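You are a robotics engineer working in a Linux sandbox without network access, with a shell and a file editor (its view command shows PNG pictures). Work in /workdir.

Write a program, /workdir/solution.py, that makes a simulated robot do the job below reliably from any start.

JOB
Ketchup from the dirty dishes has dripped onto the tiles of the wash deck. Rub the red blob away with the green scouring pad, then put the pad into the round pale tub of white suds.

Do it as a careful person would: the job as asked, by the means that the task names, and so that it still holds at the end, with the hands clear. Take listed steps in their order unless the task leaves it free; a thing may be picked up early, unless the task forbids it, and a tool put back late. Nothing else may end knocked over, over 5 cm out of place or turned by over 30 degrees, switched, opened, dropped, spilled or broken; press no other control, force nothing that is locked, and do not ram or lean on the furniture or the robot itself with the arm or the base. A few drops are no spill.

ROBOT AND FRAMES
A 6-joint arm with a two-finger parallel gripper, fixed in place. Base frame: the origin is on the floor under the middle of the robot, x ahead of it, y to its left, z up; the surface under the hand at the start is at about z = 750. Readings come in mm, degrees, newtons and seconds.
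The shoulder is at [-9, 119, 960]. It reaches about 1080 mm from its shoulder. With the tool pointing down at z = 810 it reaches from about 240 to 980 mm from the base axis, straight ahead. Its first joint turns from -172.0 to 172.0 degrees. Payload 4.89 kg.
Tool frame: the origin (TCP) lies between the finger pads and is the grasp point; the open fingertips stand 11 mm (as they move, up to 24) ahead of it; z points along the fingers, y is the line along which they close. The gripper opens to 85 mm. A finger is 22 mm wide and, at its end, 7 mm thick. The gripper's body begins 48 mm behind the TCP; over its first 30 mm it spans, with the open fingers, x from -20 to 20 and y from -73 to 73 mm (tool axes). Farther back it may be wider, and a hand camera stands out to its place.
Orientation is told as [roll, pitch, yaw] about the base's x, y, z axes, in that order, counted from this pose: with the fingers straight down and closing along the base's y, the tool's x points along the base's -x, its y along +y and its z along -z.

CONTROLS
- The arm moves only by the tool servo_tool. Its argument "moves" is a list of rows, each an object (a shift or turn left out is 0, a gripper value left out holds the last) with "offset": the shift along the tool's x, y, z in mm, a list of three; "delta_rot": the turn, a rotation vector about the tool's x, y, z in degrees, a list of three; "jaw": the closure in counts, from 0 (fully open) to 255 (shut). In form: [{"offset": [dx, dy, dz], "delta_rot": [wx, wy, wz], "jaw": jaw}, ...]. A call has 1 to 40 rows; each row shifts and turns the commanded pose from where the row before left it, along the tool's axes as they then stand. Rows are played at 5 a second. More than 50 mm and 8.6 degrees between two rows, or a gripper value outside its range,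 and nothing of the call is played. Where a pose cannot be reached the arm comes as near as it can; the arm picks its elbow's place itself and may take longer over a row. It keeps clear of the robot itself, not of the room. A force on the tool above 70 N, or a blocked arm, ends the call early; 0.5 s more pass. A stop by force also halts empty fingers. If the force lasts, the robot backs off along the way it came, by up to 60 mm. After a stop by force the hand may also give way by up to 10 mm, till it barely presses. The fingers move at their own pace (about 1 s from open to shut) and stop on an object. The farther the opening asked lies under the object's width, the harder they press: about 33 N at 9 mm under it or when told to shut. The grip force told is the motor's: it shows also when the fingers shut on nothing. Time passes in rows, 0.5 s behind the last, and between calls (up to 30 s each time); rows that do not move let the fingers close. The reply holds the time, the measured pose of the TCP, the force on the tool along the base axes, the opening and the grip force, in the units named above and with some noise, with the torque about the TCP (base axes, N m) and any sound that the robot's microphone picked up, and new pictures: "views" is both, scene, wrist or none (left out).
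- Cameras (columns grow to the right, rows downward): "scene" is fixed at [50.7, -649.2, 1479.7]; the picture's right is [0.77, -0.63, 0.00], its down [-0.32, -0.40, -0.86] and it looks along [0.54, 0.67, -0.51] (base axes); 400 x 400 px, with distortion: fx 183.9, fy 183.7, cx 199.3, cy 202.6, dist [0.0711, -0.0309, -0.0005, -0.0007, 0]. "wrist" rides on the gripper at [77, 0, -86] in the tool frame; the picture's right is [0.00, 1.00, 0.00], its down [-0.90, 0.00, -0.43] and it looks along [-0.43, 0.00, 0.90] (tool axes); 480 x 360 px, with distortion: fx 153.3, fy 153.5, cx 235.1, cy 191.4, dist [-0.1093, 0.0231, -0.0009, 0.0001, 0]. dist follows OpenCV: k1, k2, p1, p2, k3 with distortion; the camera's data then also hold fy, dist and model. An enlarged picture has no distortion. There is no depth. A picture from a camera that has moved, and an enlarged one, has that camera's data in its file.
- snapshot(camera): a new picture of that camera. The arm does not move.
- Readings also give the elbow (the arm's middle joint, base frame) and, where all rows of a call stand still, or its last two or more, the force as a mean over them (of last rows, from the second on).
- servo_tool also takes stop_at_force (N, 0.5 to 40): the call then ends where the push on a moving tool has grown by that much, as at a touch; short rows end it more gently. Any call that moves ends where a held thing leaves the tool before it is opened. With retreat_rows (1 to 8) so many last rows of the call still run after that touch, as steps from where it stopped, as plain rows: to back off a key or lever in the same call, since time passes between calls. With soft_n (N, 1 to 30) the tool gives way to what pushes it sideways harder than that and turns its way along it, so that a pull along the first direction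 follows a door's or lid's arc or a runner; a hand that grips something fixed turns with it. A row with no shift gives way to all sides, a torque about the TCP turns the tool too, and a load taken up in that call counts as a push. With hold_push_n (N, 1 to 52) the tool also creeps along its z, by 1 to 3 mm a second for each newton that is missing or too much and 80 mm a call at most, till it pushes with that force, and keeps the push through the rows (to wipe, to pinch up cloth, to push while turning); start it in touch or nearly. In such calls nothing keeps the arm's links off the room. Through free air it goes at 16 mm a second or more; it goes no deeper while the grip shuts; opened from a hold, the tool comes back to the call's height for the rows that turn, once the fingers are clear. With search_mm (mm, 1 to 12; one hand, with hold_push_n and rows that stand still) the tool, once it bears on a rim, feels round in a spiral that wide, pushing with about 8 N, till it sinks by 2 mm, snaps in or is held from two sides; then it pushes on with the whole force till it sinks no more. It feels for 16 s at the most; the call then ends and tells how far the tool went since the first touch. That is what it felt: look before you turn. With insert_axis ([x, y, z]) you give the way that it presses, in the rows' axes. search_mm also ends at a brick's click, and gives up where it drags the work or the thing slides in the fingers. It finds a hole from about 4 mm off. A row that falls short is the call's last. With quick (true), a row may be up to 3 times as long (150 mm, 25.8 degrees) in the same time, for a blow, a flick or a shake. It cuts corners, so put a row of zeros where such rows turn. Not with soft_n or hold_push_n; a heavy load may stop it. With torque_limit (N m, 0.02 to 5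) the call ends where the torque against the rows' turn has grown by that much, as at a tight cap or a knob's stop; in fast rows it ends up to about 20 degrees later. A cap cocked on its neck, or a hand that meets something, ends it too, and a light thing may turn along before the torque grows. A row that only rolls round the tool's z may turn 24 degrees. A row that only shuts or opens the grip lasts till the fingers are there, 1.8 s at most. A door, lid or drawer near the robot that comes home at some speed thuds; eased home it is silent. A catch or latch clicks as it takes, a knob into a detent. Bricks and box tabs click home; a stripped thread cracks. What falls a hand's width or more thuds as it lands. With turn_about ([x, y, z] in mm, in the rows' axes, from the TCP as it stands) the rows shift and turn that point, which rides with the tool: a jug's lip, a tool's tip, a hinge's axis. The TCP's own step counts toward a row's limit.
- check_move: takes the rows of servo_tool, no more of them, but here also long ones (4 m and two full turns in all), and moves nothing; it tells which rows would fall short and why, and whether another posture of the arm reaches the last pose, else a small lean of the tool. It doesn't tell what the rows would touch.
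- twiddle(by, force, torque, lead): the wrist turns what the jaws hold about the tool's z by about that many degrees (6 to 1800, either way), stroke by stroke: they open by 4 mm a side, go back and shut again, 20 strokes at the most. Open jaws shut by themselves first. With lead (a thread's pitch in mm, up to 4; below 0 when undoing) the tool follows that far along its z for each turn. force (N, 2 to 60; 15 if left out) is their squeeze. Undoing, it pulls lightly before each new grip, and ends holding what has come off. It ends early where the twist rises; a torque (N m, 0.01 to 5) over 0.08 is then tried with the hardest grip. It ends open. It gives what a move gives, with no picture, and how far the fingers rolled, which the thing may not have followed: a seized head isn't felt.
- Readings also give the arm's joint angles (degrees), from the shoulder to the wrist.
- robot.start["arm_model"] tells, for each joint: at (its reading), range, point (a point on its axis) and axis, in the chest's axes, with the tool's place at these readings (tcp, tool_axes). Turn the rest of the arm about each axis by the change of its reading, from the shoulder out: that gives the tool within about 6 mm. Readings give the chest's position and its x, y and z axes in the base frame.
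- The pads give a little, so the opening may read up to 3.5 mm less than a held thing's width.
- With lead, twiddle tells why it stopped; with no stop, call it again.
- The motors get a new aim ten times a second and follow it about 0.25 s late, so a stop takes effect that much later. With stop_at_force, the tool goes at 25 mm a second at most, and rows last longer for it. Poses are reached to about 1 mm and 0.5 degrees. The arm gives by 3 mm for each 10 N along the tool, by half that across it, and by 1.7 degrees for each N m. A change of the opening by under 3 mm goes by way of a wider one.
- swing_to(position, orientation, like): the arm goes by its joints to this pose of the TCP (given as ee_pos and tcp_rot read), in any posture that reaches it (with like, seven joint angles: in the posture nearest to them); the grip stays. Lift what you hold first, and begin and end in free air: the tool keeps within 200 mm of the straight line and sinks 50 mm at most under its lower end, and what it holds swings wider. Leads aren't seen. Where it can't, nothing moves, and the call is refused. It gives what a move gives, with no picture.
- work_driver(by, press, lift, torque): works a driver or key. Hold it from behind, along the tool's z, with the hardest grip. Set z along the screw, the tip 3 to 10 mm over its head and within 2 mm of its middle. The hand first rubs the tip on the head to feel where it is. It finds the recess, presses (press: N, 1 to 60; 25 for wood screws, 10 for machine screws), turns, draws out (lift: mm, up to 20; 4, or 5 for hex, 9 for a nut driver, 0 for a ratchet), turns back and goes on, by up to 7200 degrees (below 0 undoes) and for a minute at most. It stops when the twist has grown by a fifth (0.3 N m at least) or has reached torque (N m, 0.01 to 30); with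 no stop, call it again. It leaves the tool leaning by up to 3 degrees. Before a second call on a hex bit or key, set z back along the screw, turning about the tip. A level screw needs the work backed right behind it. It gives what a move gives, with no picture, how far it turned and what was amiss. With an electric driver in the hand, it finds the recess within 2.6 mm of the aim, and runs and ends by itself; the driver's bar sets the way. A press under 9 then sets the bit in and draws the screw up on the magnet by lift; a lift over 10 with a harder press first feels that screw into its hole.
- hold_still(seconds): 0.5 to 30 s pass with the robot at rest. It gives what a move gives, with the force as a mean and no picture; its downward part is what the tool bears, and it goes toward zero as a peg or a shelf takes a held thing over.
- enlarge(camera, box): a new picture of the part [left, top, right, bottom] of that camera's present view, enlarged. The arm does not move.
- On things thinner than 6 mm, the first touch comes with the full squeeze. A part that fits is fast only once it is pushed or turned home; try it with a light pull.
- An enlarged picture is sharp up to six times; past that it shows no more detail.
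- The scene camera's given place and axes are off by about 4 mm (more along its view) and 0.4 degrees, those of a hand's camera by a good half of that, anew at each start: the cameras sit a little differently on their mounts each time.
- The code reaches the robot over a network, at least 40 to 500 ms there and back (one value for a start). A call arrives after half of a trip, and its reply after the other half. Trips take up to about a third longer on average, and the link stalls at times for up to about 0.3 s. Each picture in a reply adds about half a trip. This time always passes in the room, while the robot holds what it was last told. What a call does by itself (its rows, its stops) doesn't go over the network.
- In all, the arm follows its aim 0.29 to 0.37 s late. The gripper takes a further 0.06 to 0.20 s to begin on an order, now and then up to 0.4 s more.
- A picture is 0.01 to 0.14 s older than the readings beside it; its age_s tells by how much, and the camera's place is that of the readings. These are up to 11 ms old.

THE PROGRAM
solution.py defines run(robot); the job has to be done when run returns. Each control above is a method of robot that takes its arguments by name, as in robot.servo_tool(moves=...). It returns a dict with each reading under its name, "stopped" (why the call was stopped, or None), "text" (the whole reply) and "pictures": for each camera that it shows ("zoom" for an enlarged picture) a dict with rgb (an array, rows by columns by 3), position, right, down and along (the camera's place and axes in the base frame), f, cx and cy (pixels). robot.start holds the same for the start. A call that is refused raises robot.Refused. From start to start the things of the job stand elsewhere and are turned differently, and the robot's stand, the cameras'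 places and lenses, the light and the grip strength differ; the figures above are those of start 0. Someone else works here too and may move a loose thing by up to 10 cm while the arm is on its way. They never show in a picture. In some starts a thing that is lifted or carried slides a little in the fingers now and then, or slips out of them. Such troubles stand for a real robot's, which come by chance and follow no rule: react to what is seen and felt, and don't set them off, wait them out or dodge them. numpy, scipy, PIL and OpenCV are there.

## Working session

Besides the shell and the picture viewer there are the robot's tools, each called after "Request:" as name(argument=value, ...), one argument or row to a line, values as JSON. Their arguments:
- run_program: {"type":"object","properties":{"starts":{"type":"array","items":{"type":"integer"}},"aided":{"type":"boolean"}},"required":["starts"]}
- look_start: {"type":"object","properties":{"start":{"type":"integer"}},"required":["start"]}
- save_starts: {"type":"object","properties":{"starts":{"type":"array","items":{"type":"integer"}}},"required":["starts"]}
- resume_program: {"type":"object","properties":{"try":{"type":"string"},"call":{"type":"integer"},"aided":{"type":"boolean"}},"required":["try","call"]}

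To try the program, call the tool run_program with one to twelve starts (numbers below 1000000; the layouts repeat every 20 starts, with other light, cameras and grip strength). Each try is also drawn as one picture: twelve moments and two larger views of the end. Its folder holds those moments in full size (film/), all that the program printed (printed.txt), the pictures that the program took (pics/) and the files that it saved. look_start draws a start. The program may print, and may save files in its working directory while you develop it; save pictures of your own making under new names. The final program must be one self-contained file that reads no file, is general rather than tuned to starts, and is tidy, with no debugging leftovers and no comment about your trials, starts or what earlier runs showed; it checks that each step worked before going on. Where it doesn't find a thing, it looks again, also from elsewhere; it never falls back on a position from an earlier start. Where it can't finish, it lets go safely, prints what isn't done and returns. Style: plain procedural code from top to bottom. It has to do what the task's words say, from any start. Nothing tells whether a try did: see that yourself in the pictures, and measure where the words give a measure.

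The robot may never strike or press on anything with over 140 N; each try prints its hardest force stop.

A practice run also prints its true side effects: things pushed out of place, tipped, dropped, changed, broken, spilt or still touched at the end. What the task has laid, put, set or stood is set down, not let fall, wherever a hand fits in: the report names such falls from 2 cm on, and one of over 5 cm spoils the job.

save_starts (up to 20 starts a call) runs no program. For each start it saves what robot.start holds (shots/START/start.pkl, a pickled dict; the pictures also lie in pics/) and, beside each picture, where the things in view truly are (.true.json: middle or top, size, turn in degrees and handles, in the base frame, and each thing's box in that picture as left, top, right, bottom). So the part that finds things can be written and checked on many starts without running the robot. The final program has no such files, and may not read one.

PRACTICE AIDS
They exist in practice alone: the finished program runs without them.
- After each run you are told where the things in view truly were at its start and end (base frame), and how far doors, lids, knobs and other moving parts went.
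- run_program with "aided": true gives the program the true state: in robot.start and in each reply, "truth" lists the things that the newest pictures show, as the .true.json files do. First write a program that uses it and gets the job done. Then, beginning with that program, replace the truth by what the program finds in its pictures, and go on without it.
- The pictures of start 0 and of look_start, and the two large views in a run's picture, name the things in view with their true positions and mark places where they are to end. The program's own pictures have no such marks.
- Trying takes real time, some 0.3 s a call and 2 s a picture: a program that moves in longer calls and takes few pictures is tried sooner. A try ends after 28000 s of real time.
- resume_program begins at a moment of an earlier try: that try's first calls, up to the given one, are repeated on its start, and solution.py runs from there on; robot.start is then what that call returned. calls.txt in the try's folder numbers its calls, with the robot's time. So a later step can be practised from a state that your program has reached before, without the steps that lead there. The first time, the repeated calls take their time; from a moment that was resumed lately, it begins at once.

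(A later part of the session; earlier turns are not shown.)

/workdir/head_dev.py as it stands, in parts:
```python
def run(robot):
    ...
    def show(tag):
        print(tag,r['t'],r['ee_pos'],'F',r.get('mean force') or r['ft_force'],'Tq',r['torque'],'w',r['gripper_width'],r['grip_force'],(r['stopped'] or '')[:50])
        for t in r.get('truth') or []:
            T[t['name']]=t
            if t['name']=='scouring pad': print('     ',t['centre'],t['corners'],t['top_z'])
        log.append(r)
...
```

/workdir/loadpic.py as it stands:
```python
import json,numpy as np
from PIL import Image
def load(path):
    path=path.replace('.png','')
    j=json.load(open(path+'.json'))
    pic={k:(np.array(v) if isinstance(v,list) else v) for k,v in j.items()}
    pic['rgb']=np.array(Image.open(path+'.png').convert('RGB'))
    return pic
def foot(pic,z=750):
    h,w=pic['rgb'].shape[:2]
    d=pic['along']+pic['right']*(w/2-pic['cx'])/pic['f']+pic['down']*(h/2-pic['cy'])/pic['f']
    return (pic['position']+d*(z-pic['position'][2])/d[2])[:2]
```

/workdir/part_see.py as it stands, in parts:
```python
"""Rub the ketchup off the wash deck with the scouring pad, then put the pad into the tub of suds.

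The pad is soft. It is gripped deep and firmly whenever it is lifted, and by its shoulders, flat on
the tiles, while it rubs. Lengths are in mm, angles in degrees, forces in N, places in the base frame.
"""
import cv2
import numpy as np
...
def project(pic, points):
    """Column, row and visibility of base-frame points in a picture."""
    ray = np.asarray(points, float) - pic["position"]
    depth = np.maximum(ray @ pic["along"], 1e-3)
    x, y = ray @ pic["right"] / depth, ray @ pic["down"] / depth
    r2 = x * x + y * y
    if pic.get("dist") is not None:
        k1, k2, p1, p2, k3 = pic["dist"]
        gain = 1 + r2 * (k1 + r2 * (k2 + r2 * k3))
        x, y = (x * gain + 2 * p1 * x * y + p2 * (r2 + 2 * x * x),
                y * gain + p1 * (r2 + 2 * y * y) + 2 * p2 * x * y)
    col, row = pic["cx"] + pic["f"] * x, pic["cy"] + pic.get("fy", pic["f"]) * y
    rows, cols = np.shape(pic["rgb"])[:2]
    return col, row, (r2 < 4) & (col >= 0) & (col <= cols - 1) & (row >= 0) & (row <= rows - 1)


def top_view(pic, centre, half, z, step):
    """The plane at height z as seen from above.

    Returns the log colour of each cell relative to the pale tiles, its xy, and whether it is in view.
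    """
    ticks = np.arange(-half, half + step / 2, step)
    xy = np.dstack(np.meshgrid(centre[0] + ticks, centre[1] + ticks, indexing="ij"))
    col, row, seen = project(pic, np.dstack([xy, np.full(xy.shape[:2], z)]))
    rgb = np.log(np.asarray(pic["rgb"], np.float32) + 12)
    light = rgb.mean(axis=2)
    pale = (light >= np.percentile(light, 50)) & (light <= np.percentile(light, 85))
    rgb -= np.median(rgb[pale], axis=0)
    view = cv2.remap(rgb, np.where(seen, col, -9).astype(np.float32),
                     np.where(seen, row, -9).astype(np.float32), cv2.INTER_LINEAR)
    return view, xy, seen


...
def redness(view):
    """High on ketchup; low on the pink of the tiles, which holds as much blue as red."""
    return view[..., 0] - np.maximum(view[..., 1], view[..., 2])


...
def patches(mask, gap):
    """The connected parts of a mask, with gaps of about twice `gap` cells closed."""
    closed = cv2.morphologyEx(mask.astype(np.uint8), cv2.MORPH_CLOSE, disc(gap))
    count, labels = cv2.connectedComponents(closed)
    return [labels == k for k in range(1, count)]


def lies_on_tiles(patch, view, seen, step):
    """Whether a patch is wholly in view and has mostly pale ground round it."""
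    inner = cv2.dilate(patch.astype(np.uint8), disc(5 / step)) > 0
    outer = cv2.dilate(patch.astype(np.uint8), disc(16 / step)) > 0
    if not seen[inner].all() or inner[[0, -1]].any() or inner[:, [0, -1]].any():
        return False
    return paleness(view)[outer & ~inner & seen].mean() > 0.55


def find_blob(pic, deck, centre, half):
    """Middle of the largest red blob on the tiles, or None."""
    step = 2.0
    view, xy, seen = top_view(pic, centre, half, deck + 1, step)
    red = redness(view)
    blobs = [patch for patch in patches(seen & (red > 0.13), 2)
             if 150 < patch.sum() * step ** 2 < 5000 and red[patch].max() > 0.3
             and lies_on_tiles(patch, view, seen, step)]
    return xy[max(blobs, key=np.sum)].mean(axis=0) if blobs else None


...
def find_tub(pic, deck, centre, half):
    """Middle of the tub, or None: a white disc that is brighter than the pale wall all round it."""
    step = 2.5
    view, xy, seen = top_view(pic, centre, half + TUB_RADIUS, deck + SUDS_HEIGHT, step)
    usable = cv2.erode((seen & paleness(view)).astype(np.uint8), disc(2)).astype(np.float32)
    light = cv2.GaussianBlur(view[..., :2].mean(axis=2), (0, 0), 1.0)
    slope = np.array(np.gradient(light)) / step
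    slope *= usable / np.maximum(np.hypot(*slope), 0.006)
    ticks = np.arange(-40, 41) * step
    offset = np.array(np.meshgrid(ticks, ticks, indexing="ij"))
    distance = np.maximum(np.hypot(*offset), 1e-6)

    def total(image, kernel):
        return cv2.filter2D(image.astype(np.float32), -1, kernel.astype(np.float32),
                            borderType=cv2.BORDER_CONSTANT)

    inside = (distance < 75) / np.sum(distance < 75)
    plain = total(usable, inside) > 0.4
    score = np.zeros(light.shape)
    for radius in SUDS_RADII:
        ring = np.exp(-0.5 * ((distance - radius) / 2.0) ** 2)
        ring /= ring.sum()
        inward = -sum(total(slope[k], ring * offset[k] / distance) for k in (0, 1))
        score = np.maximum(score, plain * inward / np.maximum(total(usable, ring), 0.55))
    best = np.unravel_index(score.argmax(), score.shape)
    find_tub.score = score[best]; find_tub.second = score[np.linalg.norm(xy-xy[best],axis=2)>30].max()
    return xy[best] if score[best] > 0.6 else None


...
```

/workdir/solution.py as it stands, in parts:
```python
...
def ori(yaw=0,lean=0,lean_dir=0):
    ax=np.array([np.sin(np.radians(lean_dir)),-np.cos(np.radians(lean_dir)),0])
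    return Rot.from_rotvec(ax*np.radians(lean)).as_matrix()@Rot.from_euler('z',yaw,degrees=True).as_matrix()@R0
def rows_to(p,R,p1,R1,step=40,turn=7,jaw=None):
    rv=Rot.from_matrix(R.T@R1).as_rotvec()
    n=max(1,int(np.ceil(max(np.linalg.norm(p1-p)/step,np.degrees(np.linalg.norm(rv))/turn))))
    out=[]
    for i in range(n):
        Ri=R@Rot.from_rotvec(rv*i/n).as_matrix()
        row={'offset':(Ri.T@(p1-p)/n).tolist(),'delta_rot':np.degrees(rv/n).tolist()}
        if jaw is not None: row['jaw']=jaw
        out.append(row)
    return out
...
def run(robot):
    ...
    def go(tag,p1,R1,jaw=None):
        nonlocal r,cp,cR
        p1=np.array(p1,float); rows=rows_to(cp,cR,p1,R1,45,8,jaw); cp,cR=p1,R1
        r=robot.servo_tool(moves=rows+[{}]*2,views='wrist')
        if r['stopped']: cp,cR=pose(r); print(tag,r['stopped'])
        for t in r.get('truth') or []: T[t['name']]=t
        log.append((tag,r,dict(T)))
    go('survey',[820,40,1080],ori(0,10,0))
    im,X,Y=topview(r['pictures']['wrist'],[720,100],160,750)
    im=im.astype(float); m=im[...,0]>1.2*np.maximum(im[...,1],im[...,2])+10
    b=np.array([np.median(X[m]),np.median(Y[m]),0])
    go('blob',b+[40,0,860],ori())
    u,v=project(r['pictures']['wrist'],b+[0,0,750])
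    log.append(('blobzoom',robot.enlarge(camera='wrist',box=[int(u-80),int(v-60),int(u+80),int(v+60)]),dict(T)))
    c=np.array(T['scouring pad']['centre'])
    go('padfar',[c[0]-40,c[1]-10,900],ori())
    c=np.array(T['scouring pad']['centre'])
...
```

View /workdir/v/m.png

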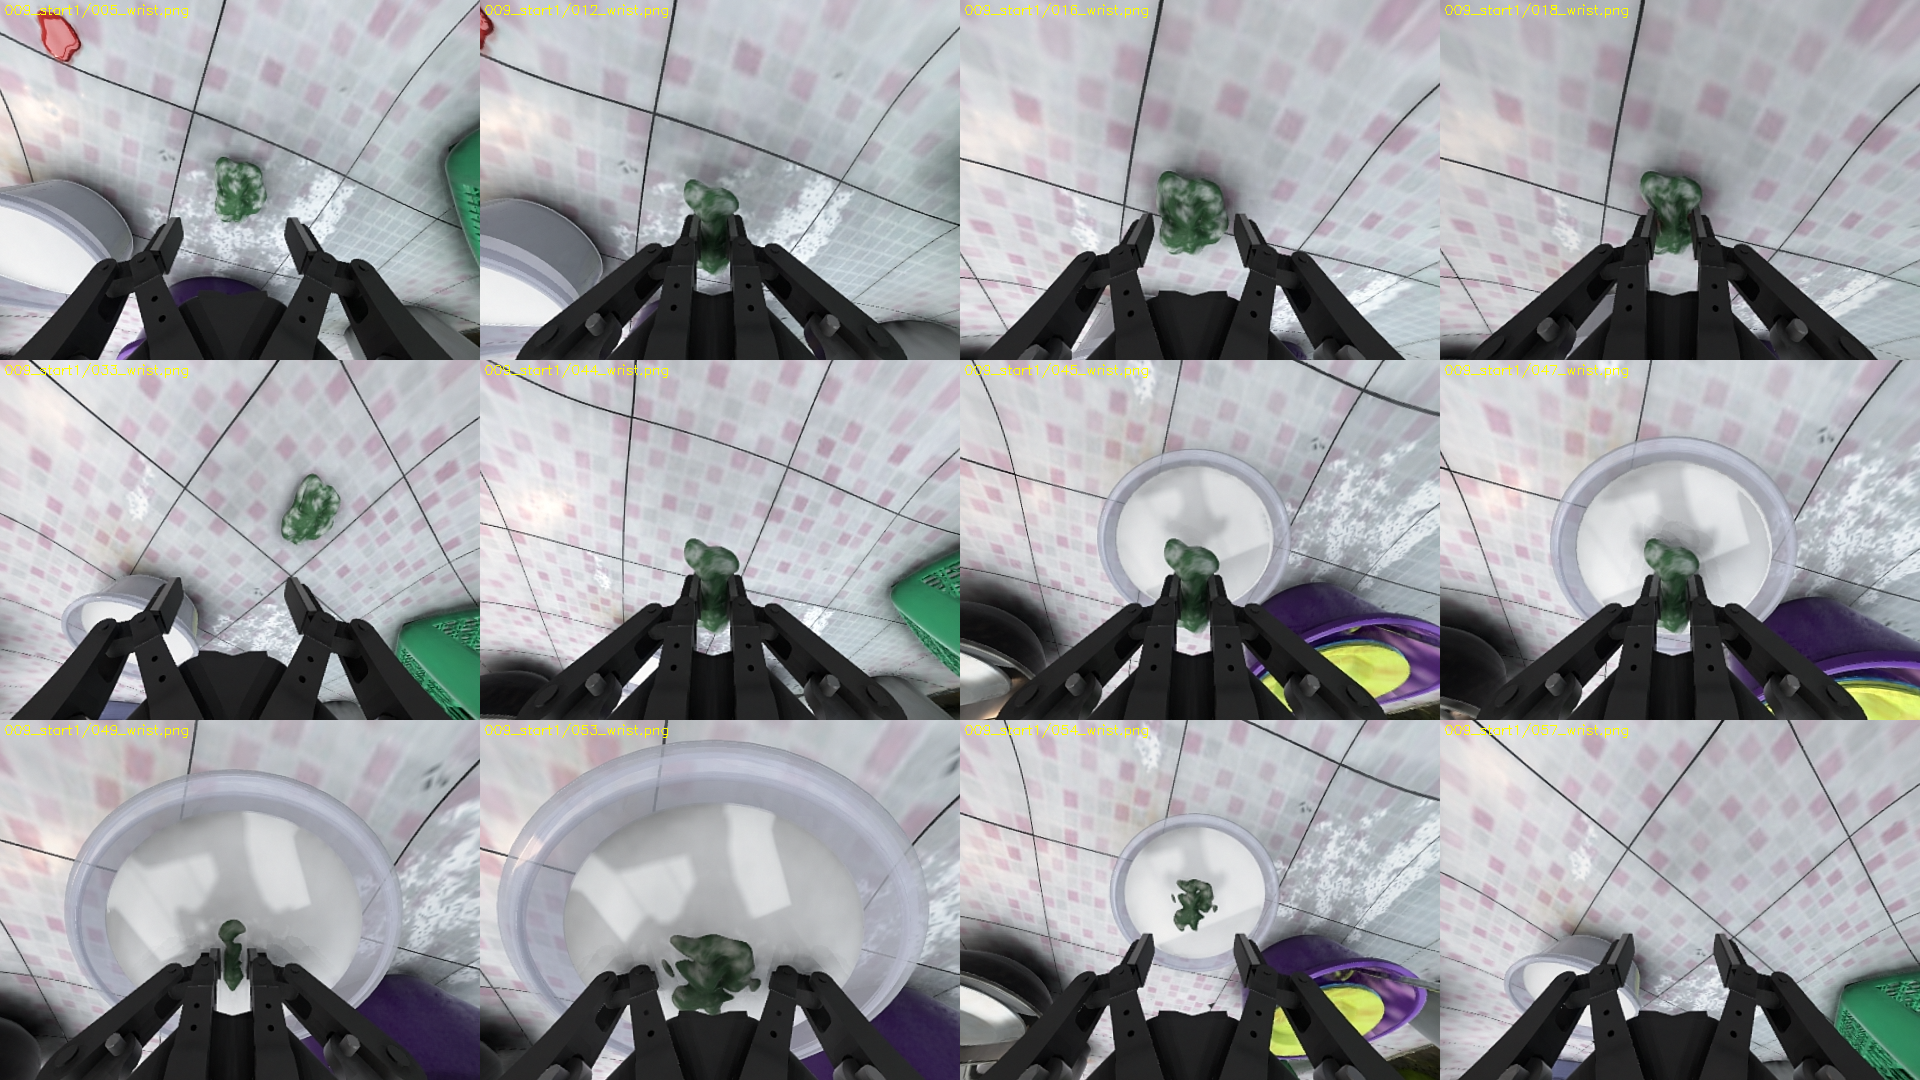

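```bash
cd /workdir && cat > main.py <<'EOF'
"""Rub the ketchup off the wash deck with the scouring pad, then put the pad into the tub of suds.

The pad is soft. It is gripped deep and firmly whenever it is lifted, and by its shoulders, flat on
the tiles, while it rubs. Lengths are in mm, angles in degrees, forces in N, places in the base frame.
The dict `job` holds the robot, its last reply, its commanded pose and where things were last seen.
"""
import cv2
import numpy as np
from scipy.spatial.transform import Rotation

NOMINAL_DECK_Z = 750.0
PAD_MID_HEIGHT = 12.0
TUB_RADIUS = 103.0
SUDS_HEIGHT = 54.0
SUDS_RADII = (84.0, 88.0, 92.0)
KETCHUP_REDNESS = 0.13

FINGERS_DOWN = np.diag([-1.0, 1.0, -1.0])
HAND_HALF_SIZE = np.array([25.0, 75.0])
OPEN_TIP_LEAD = 11.0
RUB_JAW = 165
FIRM_JAW = 205

# Heights of the TCP above the deck.
LOOKOUT_HEIGHT = 335.0
CLEAR_HEIGHT = 120.0
LOW_HEIGHT = 57.0
SET_DOWN_HEIGHT = 34.0
RUB_GRIP_HEIGHT = 33.5
RUB_HEIGHT = 31.0
FIRM_GRIP_HEIGHT = 25.0

LOOKOUTS = ((790, 40), (650, 180), (650, -160), (520, 0), (820, 220), (820, -160))
SEARCH_MIDDLE = np.array([750.0, 0.0])
SEARCH_HALF = 550.0
RUB_RADII = (8.0, 18.0, 28.0)
INSPECT_RADIUS = 75.0
PARK_DISTANCE = 130.0
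MAX_RUBS = 4
MAX_ATTEMPTS = 8


# ---------------------------------------------------------------- seeing

def project(pic, points):
    """Column, row and visibility of base-frame points in a picture."""
    ray = np.asarray(points, float) - pic["position"]
    depth = np.maximum(ray @ pic["along"], 1e-3)
    x, y = ray @ pic["right"] / depth, ray @ pic["down"] / depth
    r2 = x * x + y * y
    if pic.get("dist") is not None:
        k1, k2, p1, p2, k3 = pic["dist"]
        gain = 1 + r2 * (k1 + r2 * (k2 + r2 * k3))
        x, y = (x * gain + 2 * p1 * x * y + p2 * (r2 + 2 * x * x),
                y * gain + p1 * (r2 + 2 * y * y) + 2 * p2 * x * y)
    col, row = pic["cx"] + pic["f"] * x, pic["cy"] + pic.get("fy", pic["f"]) * y
    rows, cols = np.shape(pic["rgb"])[:2]
    return col, row, (r2 < 4) & (col >= 0) & (col <= cols - 1) & (row >= 0) & (row <= rows - 1)


def top_view(pic, centre, half, z, step):
    """The plane at height z as seen from above.

    Returns the log colour of each cell relative to the pale tiles, its xy, and whether it is in view.
    """
    ticks = np.arange(-half, half + step / 2, step)
    xy = np.dstack(np.meshgrid(centre[0] + ticks, centre[1] + ticks, indexing="ij"))
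    col, row, seen = project(pic, np.dstack([xy, np.full(xy.shape[:2], z)]))
    rgb = np.log(np.asarray(pic["rgb"], np.float32) + 12)
    light = rgb.mean(axis=2)
    pale = (light >= np.percentile(light, 50)) & (light <= np.percentile(light, 85))
    rgb -= np.median(rgb[pale], axis=0)
    view = cv2.remap(rgb, np.where(seen, col, -9).astype(np.float32),
                     np.where(seen, row, -9).astype(np.float32), cv2.INTER_LINEAR)
    return view, xy, seen


def greenness(view):
    """High on the pad; zero on what is too dark to have a colour, such as the fingers."""
    return (view[..., 1] - np.maximum(view[..., 0], view[..., 2])) * (view[..., 1] > -1.5)


def redness(view):
    """High on ketchup; low on the pink of the tiles, which holds as much blue as red."""
    return view[..., 0] - np.maximum(view[..., 1], view[..., 2])


def paleness(view):
    return (view.mean(axis=2) > -0.7) & (np.ptp(view, axis=2) < 0.25)


def disc(radius):
    size = 2 * max(1, round(radius)) + 1
    return cv2.getStructuringElement(cv2.MORPH_ELLIPSE, (size, size))


def distance(a, b):
    return np.linalg.norm(np.subtract(a, b), axis=-1)


def patches(mask, gap):
    """The connected parts of a mask, with gaps of about twice `gap` cells closed."""
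    closed = cv2.morphologyEx(mask.astype(np.uint8), cv2.MORPH_CLOSE, disc(gap))
    count, labels = cv2.connectedComponents(closed)
    return [labels == k for k in range(1, count)]


def lies_on_tiles(patch, view, seen, step):
    """Whether a patch is wholly in view and has mostly pale ground round it."""
    inner = cv2.dilate(patch.astype(np.uint8), disc(5 / step)) > 0
    outer = cv2.dilate(patch.astype(np.uint8), disc(16 / step)) > 0
    if not seen[inner].all() or inner[[0, -1]].any() or inner[:, [0, -1]].any():
        return False
    return paleness(view)[outer & ~inner & seen].mean() > 0.55


def find_blob(pic, deck, centre, half):
    """Middle of the largest red blob on the tiles, or None."""
    step = 2.0
    view, xy, seen = top_view(pic, centre, half, deck + 1, step)
    red = redness(view)
    blobs = [patch for patch in patches(seen & (red > KETCHUP_REDNESS), 2)
             if 150 < patch.sum() * step ** 2 < 5000 and red[patch].max() > 0.3
             and lies_on_tiles(patch, view, seen, step)]
    return xy[max(blobs, key=np.sum)].mean(axis=0) if blobs else None


def find_stain(pic, deck, centre):
    """Middle of the largest patch near `centre` that is not bare tile (red, or hidden by the pad), or None."""
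    step = 0.5
    view, xy, seen = top_view(pic, centre, INSPECT_RADIUS, deck + 0.5, step)
    view = cv2.GaussianBlur(view, (0, 0), 1.0)
    near = seen & (distance(xy, centre) < INSPECT_RADIUS)
    red = near & (redness(view) > KETCHUP_REDNESS) & (view[..., 0] > -1.2)
    hidden = near & (greenness(view) > 0.14) & (distance(xy, centre) < 40)
    stains = [patch for patch in patches(red | hidden, 10) if patch.sum() * step ** 2 > 2]
    return xy[max(stains, key=np.sum)].mean(axis=0) if stains else None


def find_pad(pic, deck, centre, half):
    """Middle of the pad where it lies on the deck and the direction of its long side, or None."""
    step = 1.0 if half < 200 else 2.5
    view, xy, seen = top_view(pic, centre, half, deck + PAD_MID_HEIGHT, step)
    green = greenness(view)
    found = []
    for patch in patches(seen & (green > 0.07), 4 / step):
        if not 1000 < patch.sum() * step ** 2 < 7000:
            continue
        blue_over_red = np.median(view[patch, 2] - view[patch, 0])
        if np.percentile(green[patch], 80) < 0.14 or abs(blue_over_red) > 0.25:
            continue
        outline = cv2.convexHull(xy[patch].astype(np.float32))[:, 0]
        if max(cv2.minAreaRect(outline)[1]) < 120 and lies_on_tiles(patch, view, seen, step):
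            moments = cv2.moments(outline)
            middle = np.array([moments["m10"], moments["m01"]]) / moments["m00"]
            yaw = np.degrees(np.arctan2(2 * moments["mu11"], moments["mu20"] - moments["mu02"])) / 2
            found.append({"xy": middle, "yaw": yaw})
    return min(found, key=lambda pad: distance(pad["xy"], centre), default=None)


def find_tub(pic, deck, centre, half):
    """Middle of the tub, or None: a white disc that is brighter than the pale wall all round it."""
    step = 2.5
    view, xy, seen = top_view(pic, centre, half + TUB_RADIUS, deck + SUDS_HEIGHT, step)
    usable = cv2.erode((seen & paleness(view)).astype(np.uint8), disc(2)).astype(np.float32)
    light = cv2.GaussianBlur(view[..., :2].mean(axis=2), (0, 0), 1.0)
    slope = np.array(np.gradient(light)) / step
    slope *= usable / np.maximum(np.hypot(*slope), 0.006)
    ticks = np.arange(-40, 41) * step
    offset = np.array(np.meshgrid(ticks, ticks, indexing="ij"))
    spoke = np.maximum(np.hypot(*offset), 1e-6)
    plain = filtered(usable, (spoke < 75) / np.sum(spoke < 75)) > 0.4
    score = np.zeros(light.shape)
    for radius in SUDS_RADII:
        ring = np.exp(-0.5 * ((spoke - radius) / 2.0) ** 2)
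        ring /= ring.sum()
        inward = -sum(filtered(slope[k], ring * offset[k] / spoke) for k in (0, 1))
        score = np.maximum(score, plain * inward / np.maximum(filtered(usable, ring), 0.55))
    best = np.unravel_index(score.argmax(), score.shape)
    return xy[best] if score[best] > 0.82 else None


def filtered(image, kernel):
    return cv2.filter2D(image.astype(np.float32), -1, kernel.astype(np.float32),
                        borderType=cv2.BORDER_CONSTANT)


def pad_lies_in_tub(pic, deck, tub):
    """Whether the pad's green shows in the suds, well inside the rim."""
    view, xy, seen = top_view(pic, tub, TUB_RADIUS, deck + SUDS_HEIGHT, 1.0)
    green = seen & (distance(xy, tub) < TUB_RADIUS) & (greenness(view) > 0.1)
    return green.sum() > 400 and distance(xy[green].mean(axis=0), tub) < 70


# ---------------------------------------------------------------- moving

def measured_pose(reply):
    turn = Rotation.from_euler("xyz", reply["tcp_rot"], degrees=True)
    return np.array(reply["ee_pos"], float), turn.as_matrix() @ FINGERS_DOWN


def bearing(vector):
    return np.degrees(np.arctan2(vector[1], vector[0]))


def unit(vector):
    return vector / max(np.linalg.norm(vector), 1e-6)


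def same_line(yaw):
    """The yaw between -90 and 90 at which the fingers close along the same line."""
    return (yaw + 90) % 180 - 90


def tool_axes(yaw, lean=0.0, towards=0.0):
    """Fingers down and turned by `yaw`, their tips leaning out by `lean` towards a bearing."""
    tilt = Rotation.from_euler("zyz", [yaw - towards, -lean, towards], degrees=True)
    return tilt.as_matrix() @ FINGERS_DOWN


def rows_between(start, start_axes, end, end_axes, step, turn_step=7.0):
    """Rows that lead the tool evenly, in a straight line, from one pose to another."""
    turn = Rotation.from_matrix(start_axes.T @ end_axes).as_rotvec(degrees=True)
    count = int(np.ceil(max(distance(end, start) / step, np.linalg.norm(turn) / turn_step, 1)))
    rows = []
    for k in range(count):
        axes = start_axes @ Rotation.from_rotvec(turn * k / count, degrees=True).as_matrix()
        rows.append({"offset": (axes.T @ (end - start) / count).tolist(), "delta_rot": (turn / count).tolist()})
    return rows


def play(job, rows, **options):
    """Play rows and let the arm settle. False if a touch or the loss of the pad stopped it."""
    rows = rows + [{}, {}]
    for first in range(0, len(rows), 40):
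        job["reply"] = job["robot"].servo_tool(moves=rows[first:first + 40], **options)
        if job["reply"]["stopped"]:
            job["at"], job["axes"] = measured_pose(job["reply"])
            return False
    return True


def follow(job, places, height, axes, step, **options):
    """Lead the TCP through places at one height above the deck."""
    rows = []
    for xy in places:
        point = np.append(xy, job["deck"] + height)
        rows += rows_between(job["at"], job["axes"], point, axes, step)
        job["at"], job["axes"] = point, axes
    return play(job, rows, **options)


def in_reach(job, xy, height, axes):
    rows = rows_between(job["at"], job["axes"], np.append(xy, job["deck"] + height), axes, 150.0, 30.0)
    return "every row is in reach" in job["robot"].check_move(moves=rows)["text"]


def least_lean(job, xy, height, yaw, leans=(0, 8, 16, 24, 32, 40)):
    """The most upright tool axes with which the arm reaches a place, or None."""
    for lean in leans:
        axes = tool_axes(yaw, lean, bearing(xy))
        if in_reach(job, xy, height, axes):
            return axes
    return None


def go(job, xy, height, yaw=None, step=35.0, **options):
    """Move straight to a place, as upright as the reach allows. False if it did not get there."""
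    if yaw is not None:
        job["yaw"] = yaw
    axes = least_lean(job, xy, height, job["yaw"])
    return axes is not None and follow(job, [xy], height, axes, step, **options)


def go_vertically(job, height, step=15.0, **options):
    return go(job, job["at"][:2], height, step=step, **options)


def tcp_height(job):
    return job["reply"]["ee_pos"][2] - job["deck"]


def move_fingers(job, first, last, rows):
    return play(job, [{"jaw": int(jaw)} for jaw in np.linspace(first, last, rows)])


def holding(job, force=1.0):
    return job["reply"]["grip_force"] > force and 10 < job["reply"]["gripper_width"] < 45


def let_go(job):
    """Open the fingers gently where they are and rise clear of everything."""
    closure = np.clip(255 - 3 * job["reply"]["gripper_width"], 0, 255)
    if closure > 10:
        move_fingers(job, closure, 0, 6)
    if tcp_height(job) < CLEAR_HEIGHT - 10:
        go_vertically(job, CLEAR_HEIGHT)


def set_down(job):
    """Lower the pad onto the deck, if it is still in the fingers, and let go."""
    if holding(job) and tcp_height(job) > SET_DOWN_HEIGHT + 2:
        go_vertically(job, SET_DOWN_HEIGHT, step=5.0, stop_at_force=4)
    let_go(job)


# ---------------------------------------------------------------- looking

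def wrist_picture(job):
    return job["robot"].snapshot(camera="wrist")["pictures"]["wrist"]


def search(job, find):
    """Look over the deck from one place after another until `find` sees its thing.

    Returns what it found and the picture, or two Nones.
    """
    for xy in LOOKOUTS:
        job["yaw"] = 0.0
        axes = least_lean(job, xy, LOOKOUT_HEIGHT, 0.0, leans=(8, 16, 24))
        if axes is not None and follow(job, [xy], LOOKOUT_HEIGHT, axes, 40.0):
            pic = wrist_picture(job)
            found = find(pic, job["deck"], SEARCH_MIDDLE, SEARCH_HALF)
            if found is not None:
                return found, pic
    return None, None


def watch_tub(job, pic):
    """Take note if a picture shows that the tub has been moved."""
    tub = find_tub(pic, job["deck"], job["tub"], 130.0)
    if tub is not None and distance(tub, job["tub"]) > 25:
        job["tub"] = tub


def locate_pad(job):
    """Measure the pad from just above it, following it if it has moved. False if it is not found."""
    for _ in range(5):
        pad = None
        if job["pad"] is not None:
            guess = job["pad"]["xy"]
            go(job, guess - 20 * unit(guess), CLEAR_HEIGHT, job["pad"]["yaw"])
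            pic = wrist_picture(job)
            watch_tub(job, pic)
            pad = find_pad(pic, job["deck"], guess, 180.0)
            if pad is not None and distance(pad["xy"], guess) < 25:
                job["pad"] = pad
                return True
        job["pad"] = pad or search(job, find_pad)[0]
        if job["pad"] is None:
            break
    return False


def inspect_tiles(job):
    """Look closely at where the blob was seen. Returns the middle of what is there, or None."""
    blob = job["blob"]
    if not go(job, blob + (40, 0), CLEAR_HEIGHT, 0.0, views="wrist"):
        return blob
    pic = job["reply"]["pictures"]["wrist"]
    watch_tub(job, pic)
    corners = [(blob[0] + dx, blob[1] + dy, job["deck"])
               for dx in (-INSPECT_RADIUS, INSPECT_RADIUS) for dy in (-INSPECT_RADIUS, INSPECT_RADIUS)]
    col, row, _ = project(pic, corners)
    box = [max(0, int(col.min())), max(0, int(row.min())), int(col.max()), int(row.max())]
    zoom = job["robot"].enlarge(camera="wrist", box=box)["pictures"]["zoom"]
    return find_stain(zoom, job["deck"], blob)


# ---------------------------------------------------------------- handling the pad

def tub_gap(job, xy, yaw):
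    """Room between the tub's rim and a hand that stands low over a place."""
    offset = np.abs(tool_axes(yaw)[:2, :2].T @ (job["tub"] - xy))
    return np.linalg.norm(np.maximum(offset - HAND_HALF_SIZE, 0)) - TUB_RADIUS


def parking_place(job):
    return job["blob"] + PARK_DISTANCE * unit(job["blob"] - job["tub"])


def drag_into_the_open(job):
    """Press the fingertips on the pad and slide it to where an upright hand can grip it."""
    xy = job["pad"]["xy"]
    way = unit(parking_place(job) - xy)
    yaw = bearing(xy)
    if distance(xy, job["tub"]) < TUB_RADIUS + 90:
        way = unit(way + 1.5 * unit(xy - job["tub"]))
        yaw = same_line(bearing(xy - job["tub"]))
    move_fingers(job, 0, RUB_JAW, 2)
    if go(job, xy, CLEAR_HEIGHT, yaw):
        axes = least_lean(job, xy, LOW_HEIGHT, yaw)
        if follow(job, [xy], LOW_HEIGHT, axes, 10.0, stop_at_force=3):
            follow(job, [xy], RUB_HEIGHT, axes, 2.0, stop_at_force=8)
            follow(job, [xy + 100 * way], max(tcp_height(job) - 5, RUB_HEIGHT), axes, 5.0, stop_at_force=15)
            job["pad"]["xy"] = job["at"][:2]
        go_vertically(job, CLEAR_HEIGHT)
    let_go(job)


def feel_deck(job, xy, axes):
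    """Touch the deck lightly with the open fingertips to learn its height."""
    follow(job, [xy], OPEN_TIP_LEAD - 10, axes, 2.0, stop_at_force=3)
    error = tcp_height(job) - OPEN_TIP_LEAD
    if job["reply"]["stopped"] and abs(error) < 8:
        job["deck"] += error
        job["deck_felt"] = True


def straddle_pad(job, height):
    """Bring the open fingers down on both sides of the pad that was just located."""
    xy, yaw = job["pad"]["xy"], job["pad"]["yaw"]
    if job["blocked"] >= 2 or tub_gap(job, xy, yaw) < 5 or not in_reach(job, xy, height, tool_axes(yaw)):
        job["blocked"] = 0
        drag_into_the_open(job)
        return False
    job["blocked"] += 1
    if not (go(job, xy, CLEAR_HEIGHT, yaw) and go_vertically(job, LOW_HEIGHT, stop_at_force=3, views="wrist")):
        return False
    pad = find_pad(job["reply"]["pictures"]["wrist"], job["deck"], xy, 120.0)
    if pad is None or distance(pad["xy"], xy) > 15:
        return False
    xy, axes = pad["xy"], tool_axes(yaw)
    follow(job, [xy], LOW_HEIGHT, axes, 10.0)
    if not follow(job, [xy], height, axes, 5.0, stop_at_force=3):
        return False
    if not job["deck_felt"]:
        feel_deck(job, xy, axes)
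        follow(job, [xy], height, axes, 8.0)
    sag = height - tcp_height(job)
    if 0.8 < abs(sag) < 5:
        follow(job, [xy], height + sag, axes, 8.0)
    job["blocked"] = 0
    return True


def pick_up_pad(job):
    """Grip the located pad firmly and lift it a little. On failure the hand ends open and clear."""
    if (straddle_pad(job, FIRM_GRIP_HEIGHT) and move_fingers(job, 70, FIRM_JAW, 6) and holding(job, 4.0)
            and go_vertically(job, LOW_HEIGHT, step=8.0) and holding(job, 4.0)):
        return True
    set_down(job)
    return False


def lay_pad_on(job, stain):
    """Carry the held pad to a stain and set it down there, turned so that the hand keeps off the tub."""
    yaws = [same_line(job["yaw"] + turn) for turn in (0, 30, -30, 60, -60, 90)]
    yaw = max(yaws, key=lambda option: min(tub_gap(job, stain, option), max(RUB_RADII) + 10))
    if distance(np.linspace(job["at"][:2], stain, 20), job["tub"]).min() > TUB_RADIUS + 65:
        go(job, stain, LOW_HEIGHT, yaw, step=10.0, stop_at_force=8)
    elif go_vertically(job, CLEAR_HEIGHT):
        go(job, stain, CLEAR_HEIGHT, yaw, step=25.0)
    job["pad"] = {"xy": job["at"][:2], "yaw": job["yaw"]}
    set_down(job)


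def rub(job, stain):
    """Press the located pad on the tiles, rub widening circles over a stain and slide the pad aside."""
    rubbed = straddle_pad(job, RUB_GRIP_HEIGHT) and move_fingers(job, 70, RUB_JAW, 4) and holding(job)
    if rubbed:
        axes = tool_axes(job["yaw"])
        angles = np.linspace(0, 4 * np.pi, 25)
        for radius in RUB_RADII:
            circle = stain + radius * np.column_stack([np.cos(angles), np.sin(angles)])
            circle = [xy for xy in circle if tub_gap(job, xy, job["yaw"]) > 3]
            rubbed = rubbed and follow(job, circle, RUB_HEIGHT, axes, 15.0, stop_at_force=12) and holding(job)
        if holding(job):
            follow(job, [parking_place(job)], RUB_HEIGHT, axes, 10.0, stop_at_force=12)
            go_vertically(job, SET_DOWN_HEIGHT)
        job["pad"] = {"xy": job["at"][:2], "yaw": job["yaw"]}
    let_go(job)
    return rubbed


def hover_over_tub(job):
    """Bring the held pad over the middle of the tub, following the tub if it has moved."""
    side_looks = [(70, 0), (40, 80), (40, -80)]
    for _ in range(6):
        if not (go(job, job["tub"], CLEAR_HEIGHT, step=25.0, views="wrist") and holding(job)):
            return False
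        tub = find_tub(job["reply"]["pictures"]["wrist"], job["deck"], job["tub"], 150.0)
        if tub is not None and distance(tub, job["tub"]) < 12:
            return True
        while tub is None and side_looks and holding(job):
            go(job, job["tub"] + side_looks.pop(0), CLEAR_HEIGHT + 50, step=25.0)
            tub = find_tub(wrist_picture(job), job["deck"], job["tub"], 150.0)
        if tub is None:
            return False
        job["tub"] = tub
    return False


def lay_pad_in_tub(job):
    """Lower the held pad into the suds and let go; if that can't be done, set it back on the deck."""
    if (go_vertically(job, CLEAR_HEIGHT) and hover_over_tub(job)
            and go_vertically(job, SUDS_HEIGHT, step=5.0, stop_at_force=4)):
        let_go(job)
    elif holding(job):
        go_vertically(job, CLEAR_HEIGHT)
        go(job, parking_place(job), CLEAR_HEIGHT, step=25.0)
        set_down(job)
    else:
        let_go(job)
    job["pad"] = None


# ---------------------------------------------------------------- the job

def clean_tiles(job):
    """Rub until no red is seen. Returns how often the pad rubbed and whether the tiles are clean."""
    stain = inspect_tiles(job)
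    stain = job["blob"] if stain is None else stain
    rubs = 0
    for _ in range(MAX_RUBS + MAX_ATTEMPTS):
        if rubs == MAX_RUBS or not locate_pad(job):
            break
        if distance(job["pad"]["xy"], stain) > 35:
            if pick_up_pad(job):
                lay_pad_on(job, stain)
        elif rub(job, stain):
            rubs += 1
            stain = inspect_tiles(job)
            if stain is None:
                return rubs, True
    return rubs, False


def put_pad_in_tub(job):
    """Returns whether the pad is seen in the tub, with the hand high above the deck."""
    for attempt in range(MAX_ATTEMPTS + 1):
        tub, pic = search(job, find_tub)
        if tub is None:
            break
        job["tub"] = tub
        if pad_lies_in_tub(pic, job["deck"], tub):
            return True
        if attempt == MAX_ATTEMPTS or not locate_pad(job):
            break
        if pick_up_pad(job):
            lay_pad_in_tub(job)
    return False


def do_job(job):
    """Returns what is not done, or None."""
    job["blob"], _ = search(job, find_blob)
    if job["blob"] is None:
        return "no ketchup was found, so nothing is rubbed and the pad is not in the tub"
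    job["tub"], pic = search(job, find_tub)
    if job["tub"] is None:
        return "the tub was not found, so nothing is rubbed and the pad is not in the tub"
    job["pad"] = find_pad(pic, job["deck"], SEARCH_MIDDLE, SEARCH_HALF)
    rubs, clean = clean_tiles(job)
    if rubs == 0:
        return "the pad could not be found or gripped, so the ketchup is still there and the pad is not in the tub"
    if not put_pad_in_tub(job):
        return "the pad is not seen in the tub" + ("" if clean else ", and some red is left on the tiles")
    return None if clean else "some red is left on the tiles"


def run(robot):
    at, axes = measured_pose(robot.start)
    job = {"robot": robot, "reply": robot.start, "at": at, "axes": axes, "yaw": 0.0,
           "deck": NOMINAL_DECK_Z, "deck_felt": False, "blocked": 0, "blob": None, "pad": None, "tub": None}
    try:
        undone = do_job(job)
    except robot.Refused as refusal:
        undone = f"the job was broken off, as the robot refused a call ({refusal})"
        job["reply"] = robot.hold_still(seconds=0.5)
        job["at"], job["axes"] = measured_pose(job["reply"])
        set_down(job)
    print(f"Not done: {undone}." if undone else "Done: the tiles are clean and the pad is in the tub.")
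EOF
cat > trace_dev.py <<'EOF'


# ---- DEV TRACE
import sys as _sys
class _Spy:
    def __init__(s, robot): s._r=robot; s.start=robot.start; s.Refused=robot.Refused; s.n=0
    def __getattr__(s, name):
        f=getattr(s._r,name)
        def call(**k):
            r=f(**k); s.n+=1
            fr=_sys._getframe(1); names=[]
            while fr and fr.f_code.co_name not in ('run','_run0'): names.append(fr.f_code.co_name); fr=fr.f_back
            names=[n for n in names[::-1] if n not in ('do_job','play','follow','go','clean_tiles','put_pad_in_tub')]
            if name=='servo_tool':
                tr=''.join(f" PAD{t['centre']}" for t in (r.get('truth') or []) if t['name']=='scouring pad')
                print(s.n,'/'.join(names),r['t'],r['ee_pos'],r['tcp_rot'],'F',r.get('mean force') or r['ft_force'],'w',r['gripper_width'],r['grip_force'],(r['stopped'] or '')[:90],r.get('sound',''),tr)
            elif name=='check_move' and 'every row is in reach' not in r['text']: print(s.n,'/'.join(names),'CHECK',r['text'][:150].replace('\n',' '))
            return r
        return call
def _wrap(name):
    f=globals()[name]
    def g(*a,**k):
        v=f(*a,**k); print('   ',name,'->',v); return v
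    globals()[name]=g
np.set_printoptions(precision=1,suppress=True)
for _n in ('find_blob','find_stain','find_pad','find_tub','pad_lies_in_tub'): _wrap(_n)
_run0=run
def run(robot): _run0(_Spy(robot))
EOF
cat main.py trace_dev.py > solution.py
python3 - <<'EOF'
import main, lib_dev, numpy as np
print(np.abs(main.tool_axes(-20,10,30)-lib_dev.ori(-20,10,30)).max())
from loadpic import *
for f in ['runs/009_start0/pics/034_zoom','runs/009_start1/pics/034_zoom','runs/009_start1/pics/004_zoom','runs/004_start0/pics/021_zoom','runs/005_start0/pics/031_zoom','runs/007_start0/pics/036_zoom']:
    p=load(f); print(main.find_stain(p,750,foot(p)))
for f in ['054','059','001']:
    print(main.pad_lies_in_tub(load(f'runs/009_start1/pics/{f}_wrist'),750,np.array([884,-54.])))
EOF
```

```text
2.220446049250313e-16
None
None
[703.52914581  99.23518474]
[700.41141744  57.74518718]
[707.46256505  39.99072911]
[706.3699932   52.40271653]
True
True
False
```

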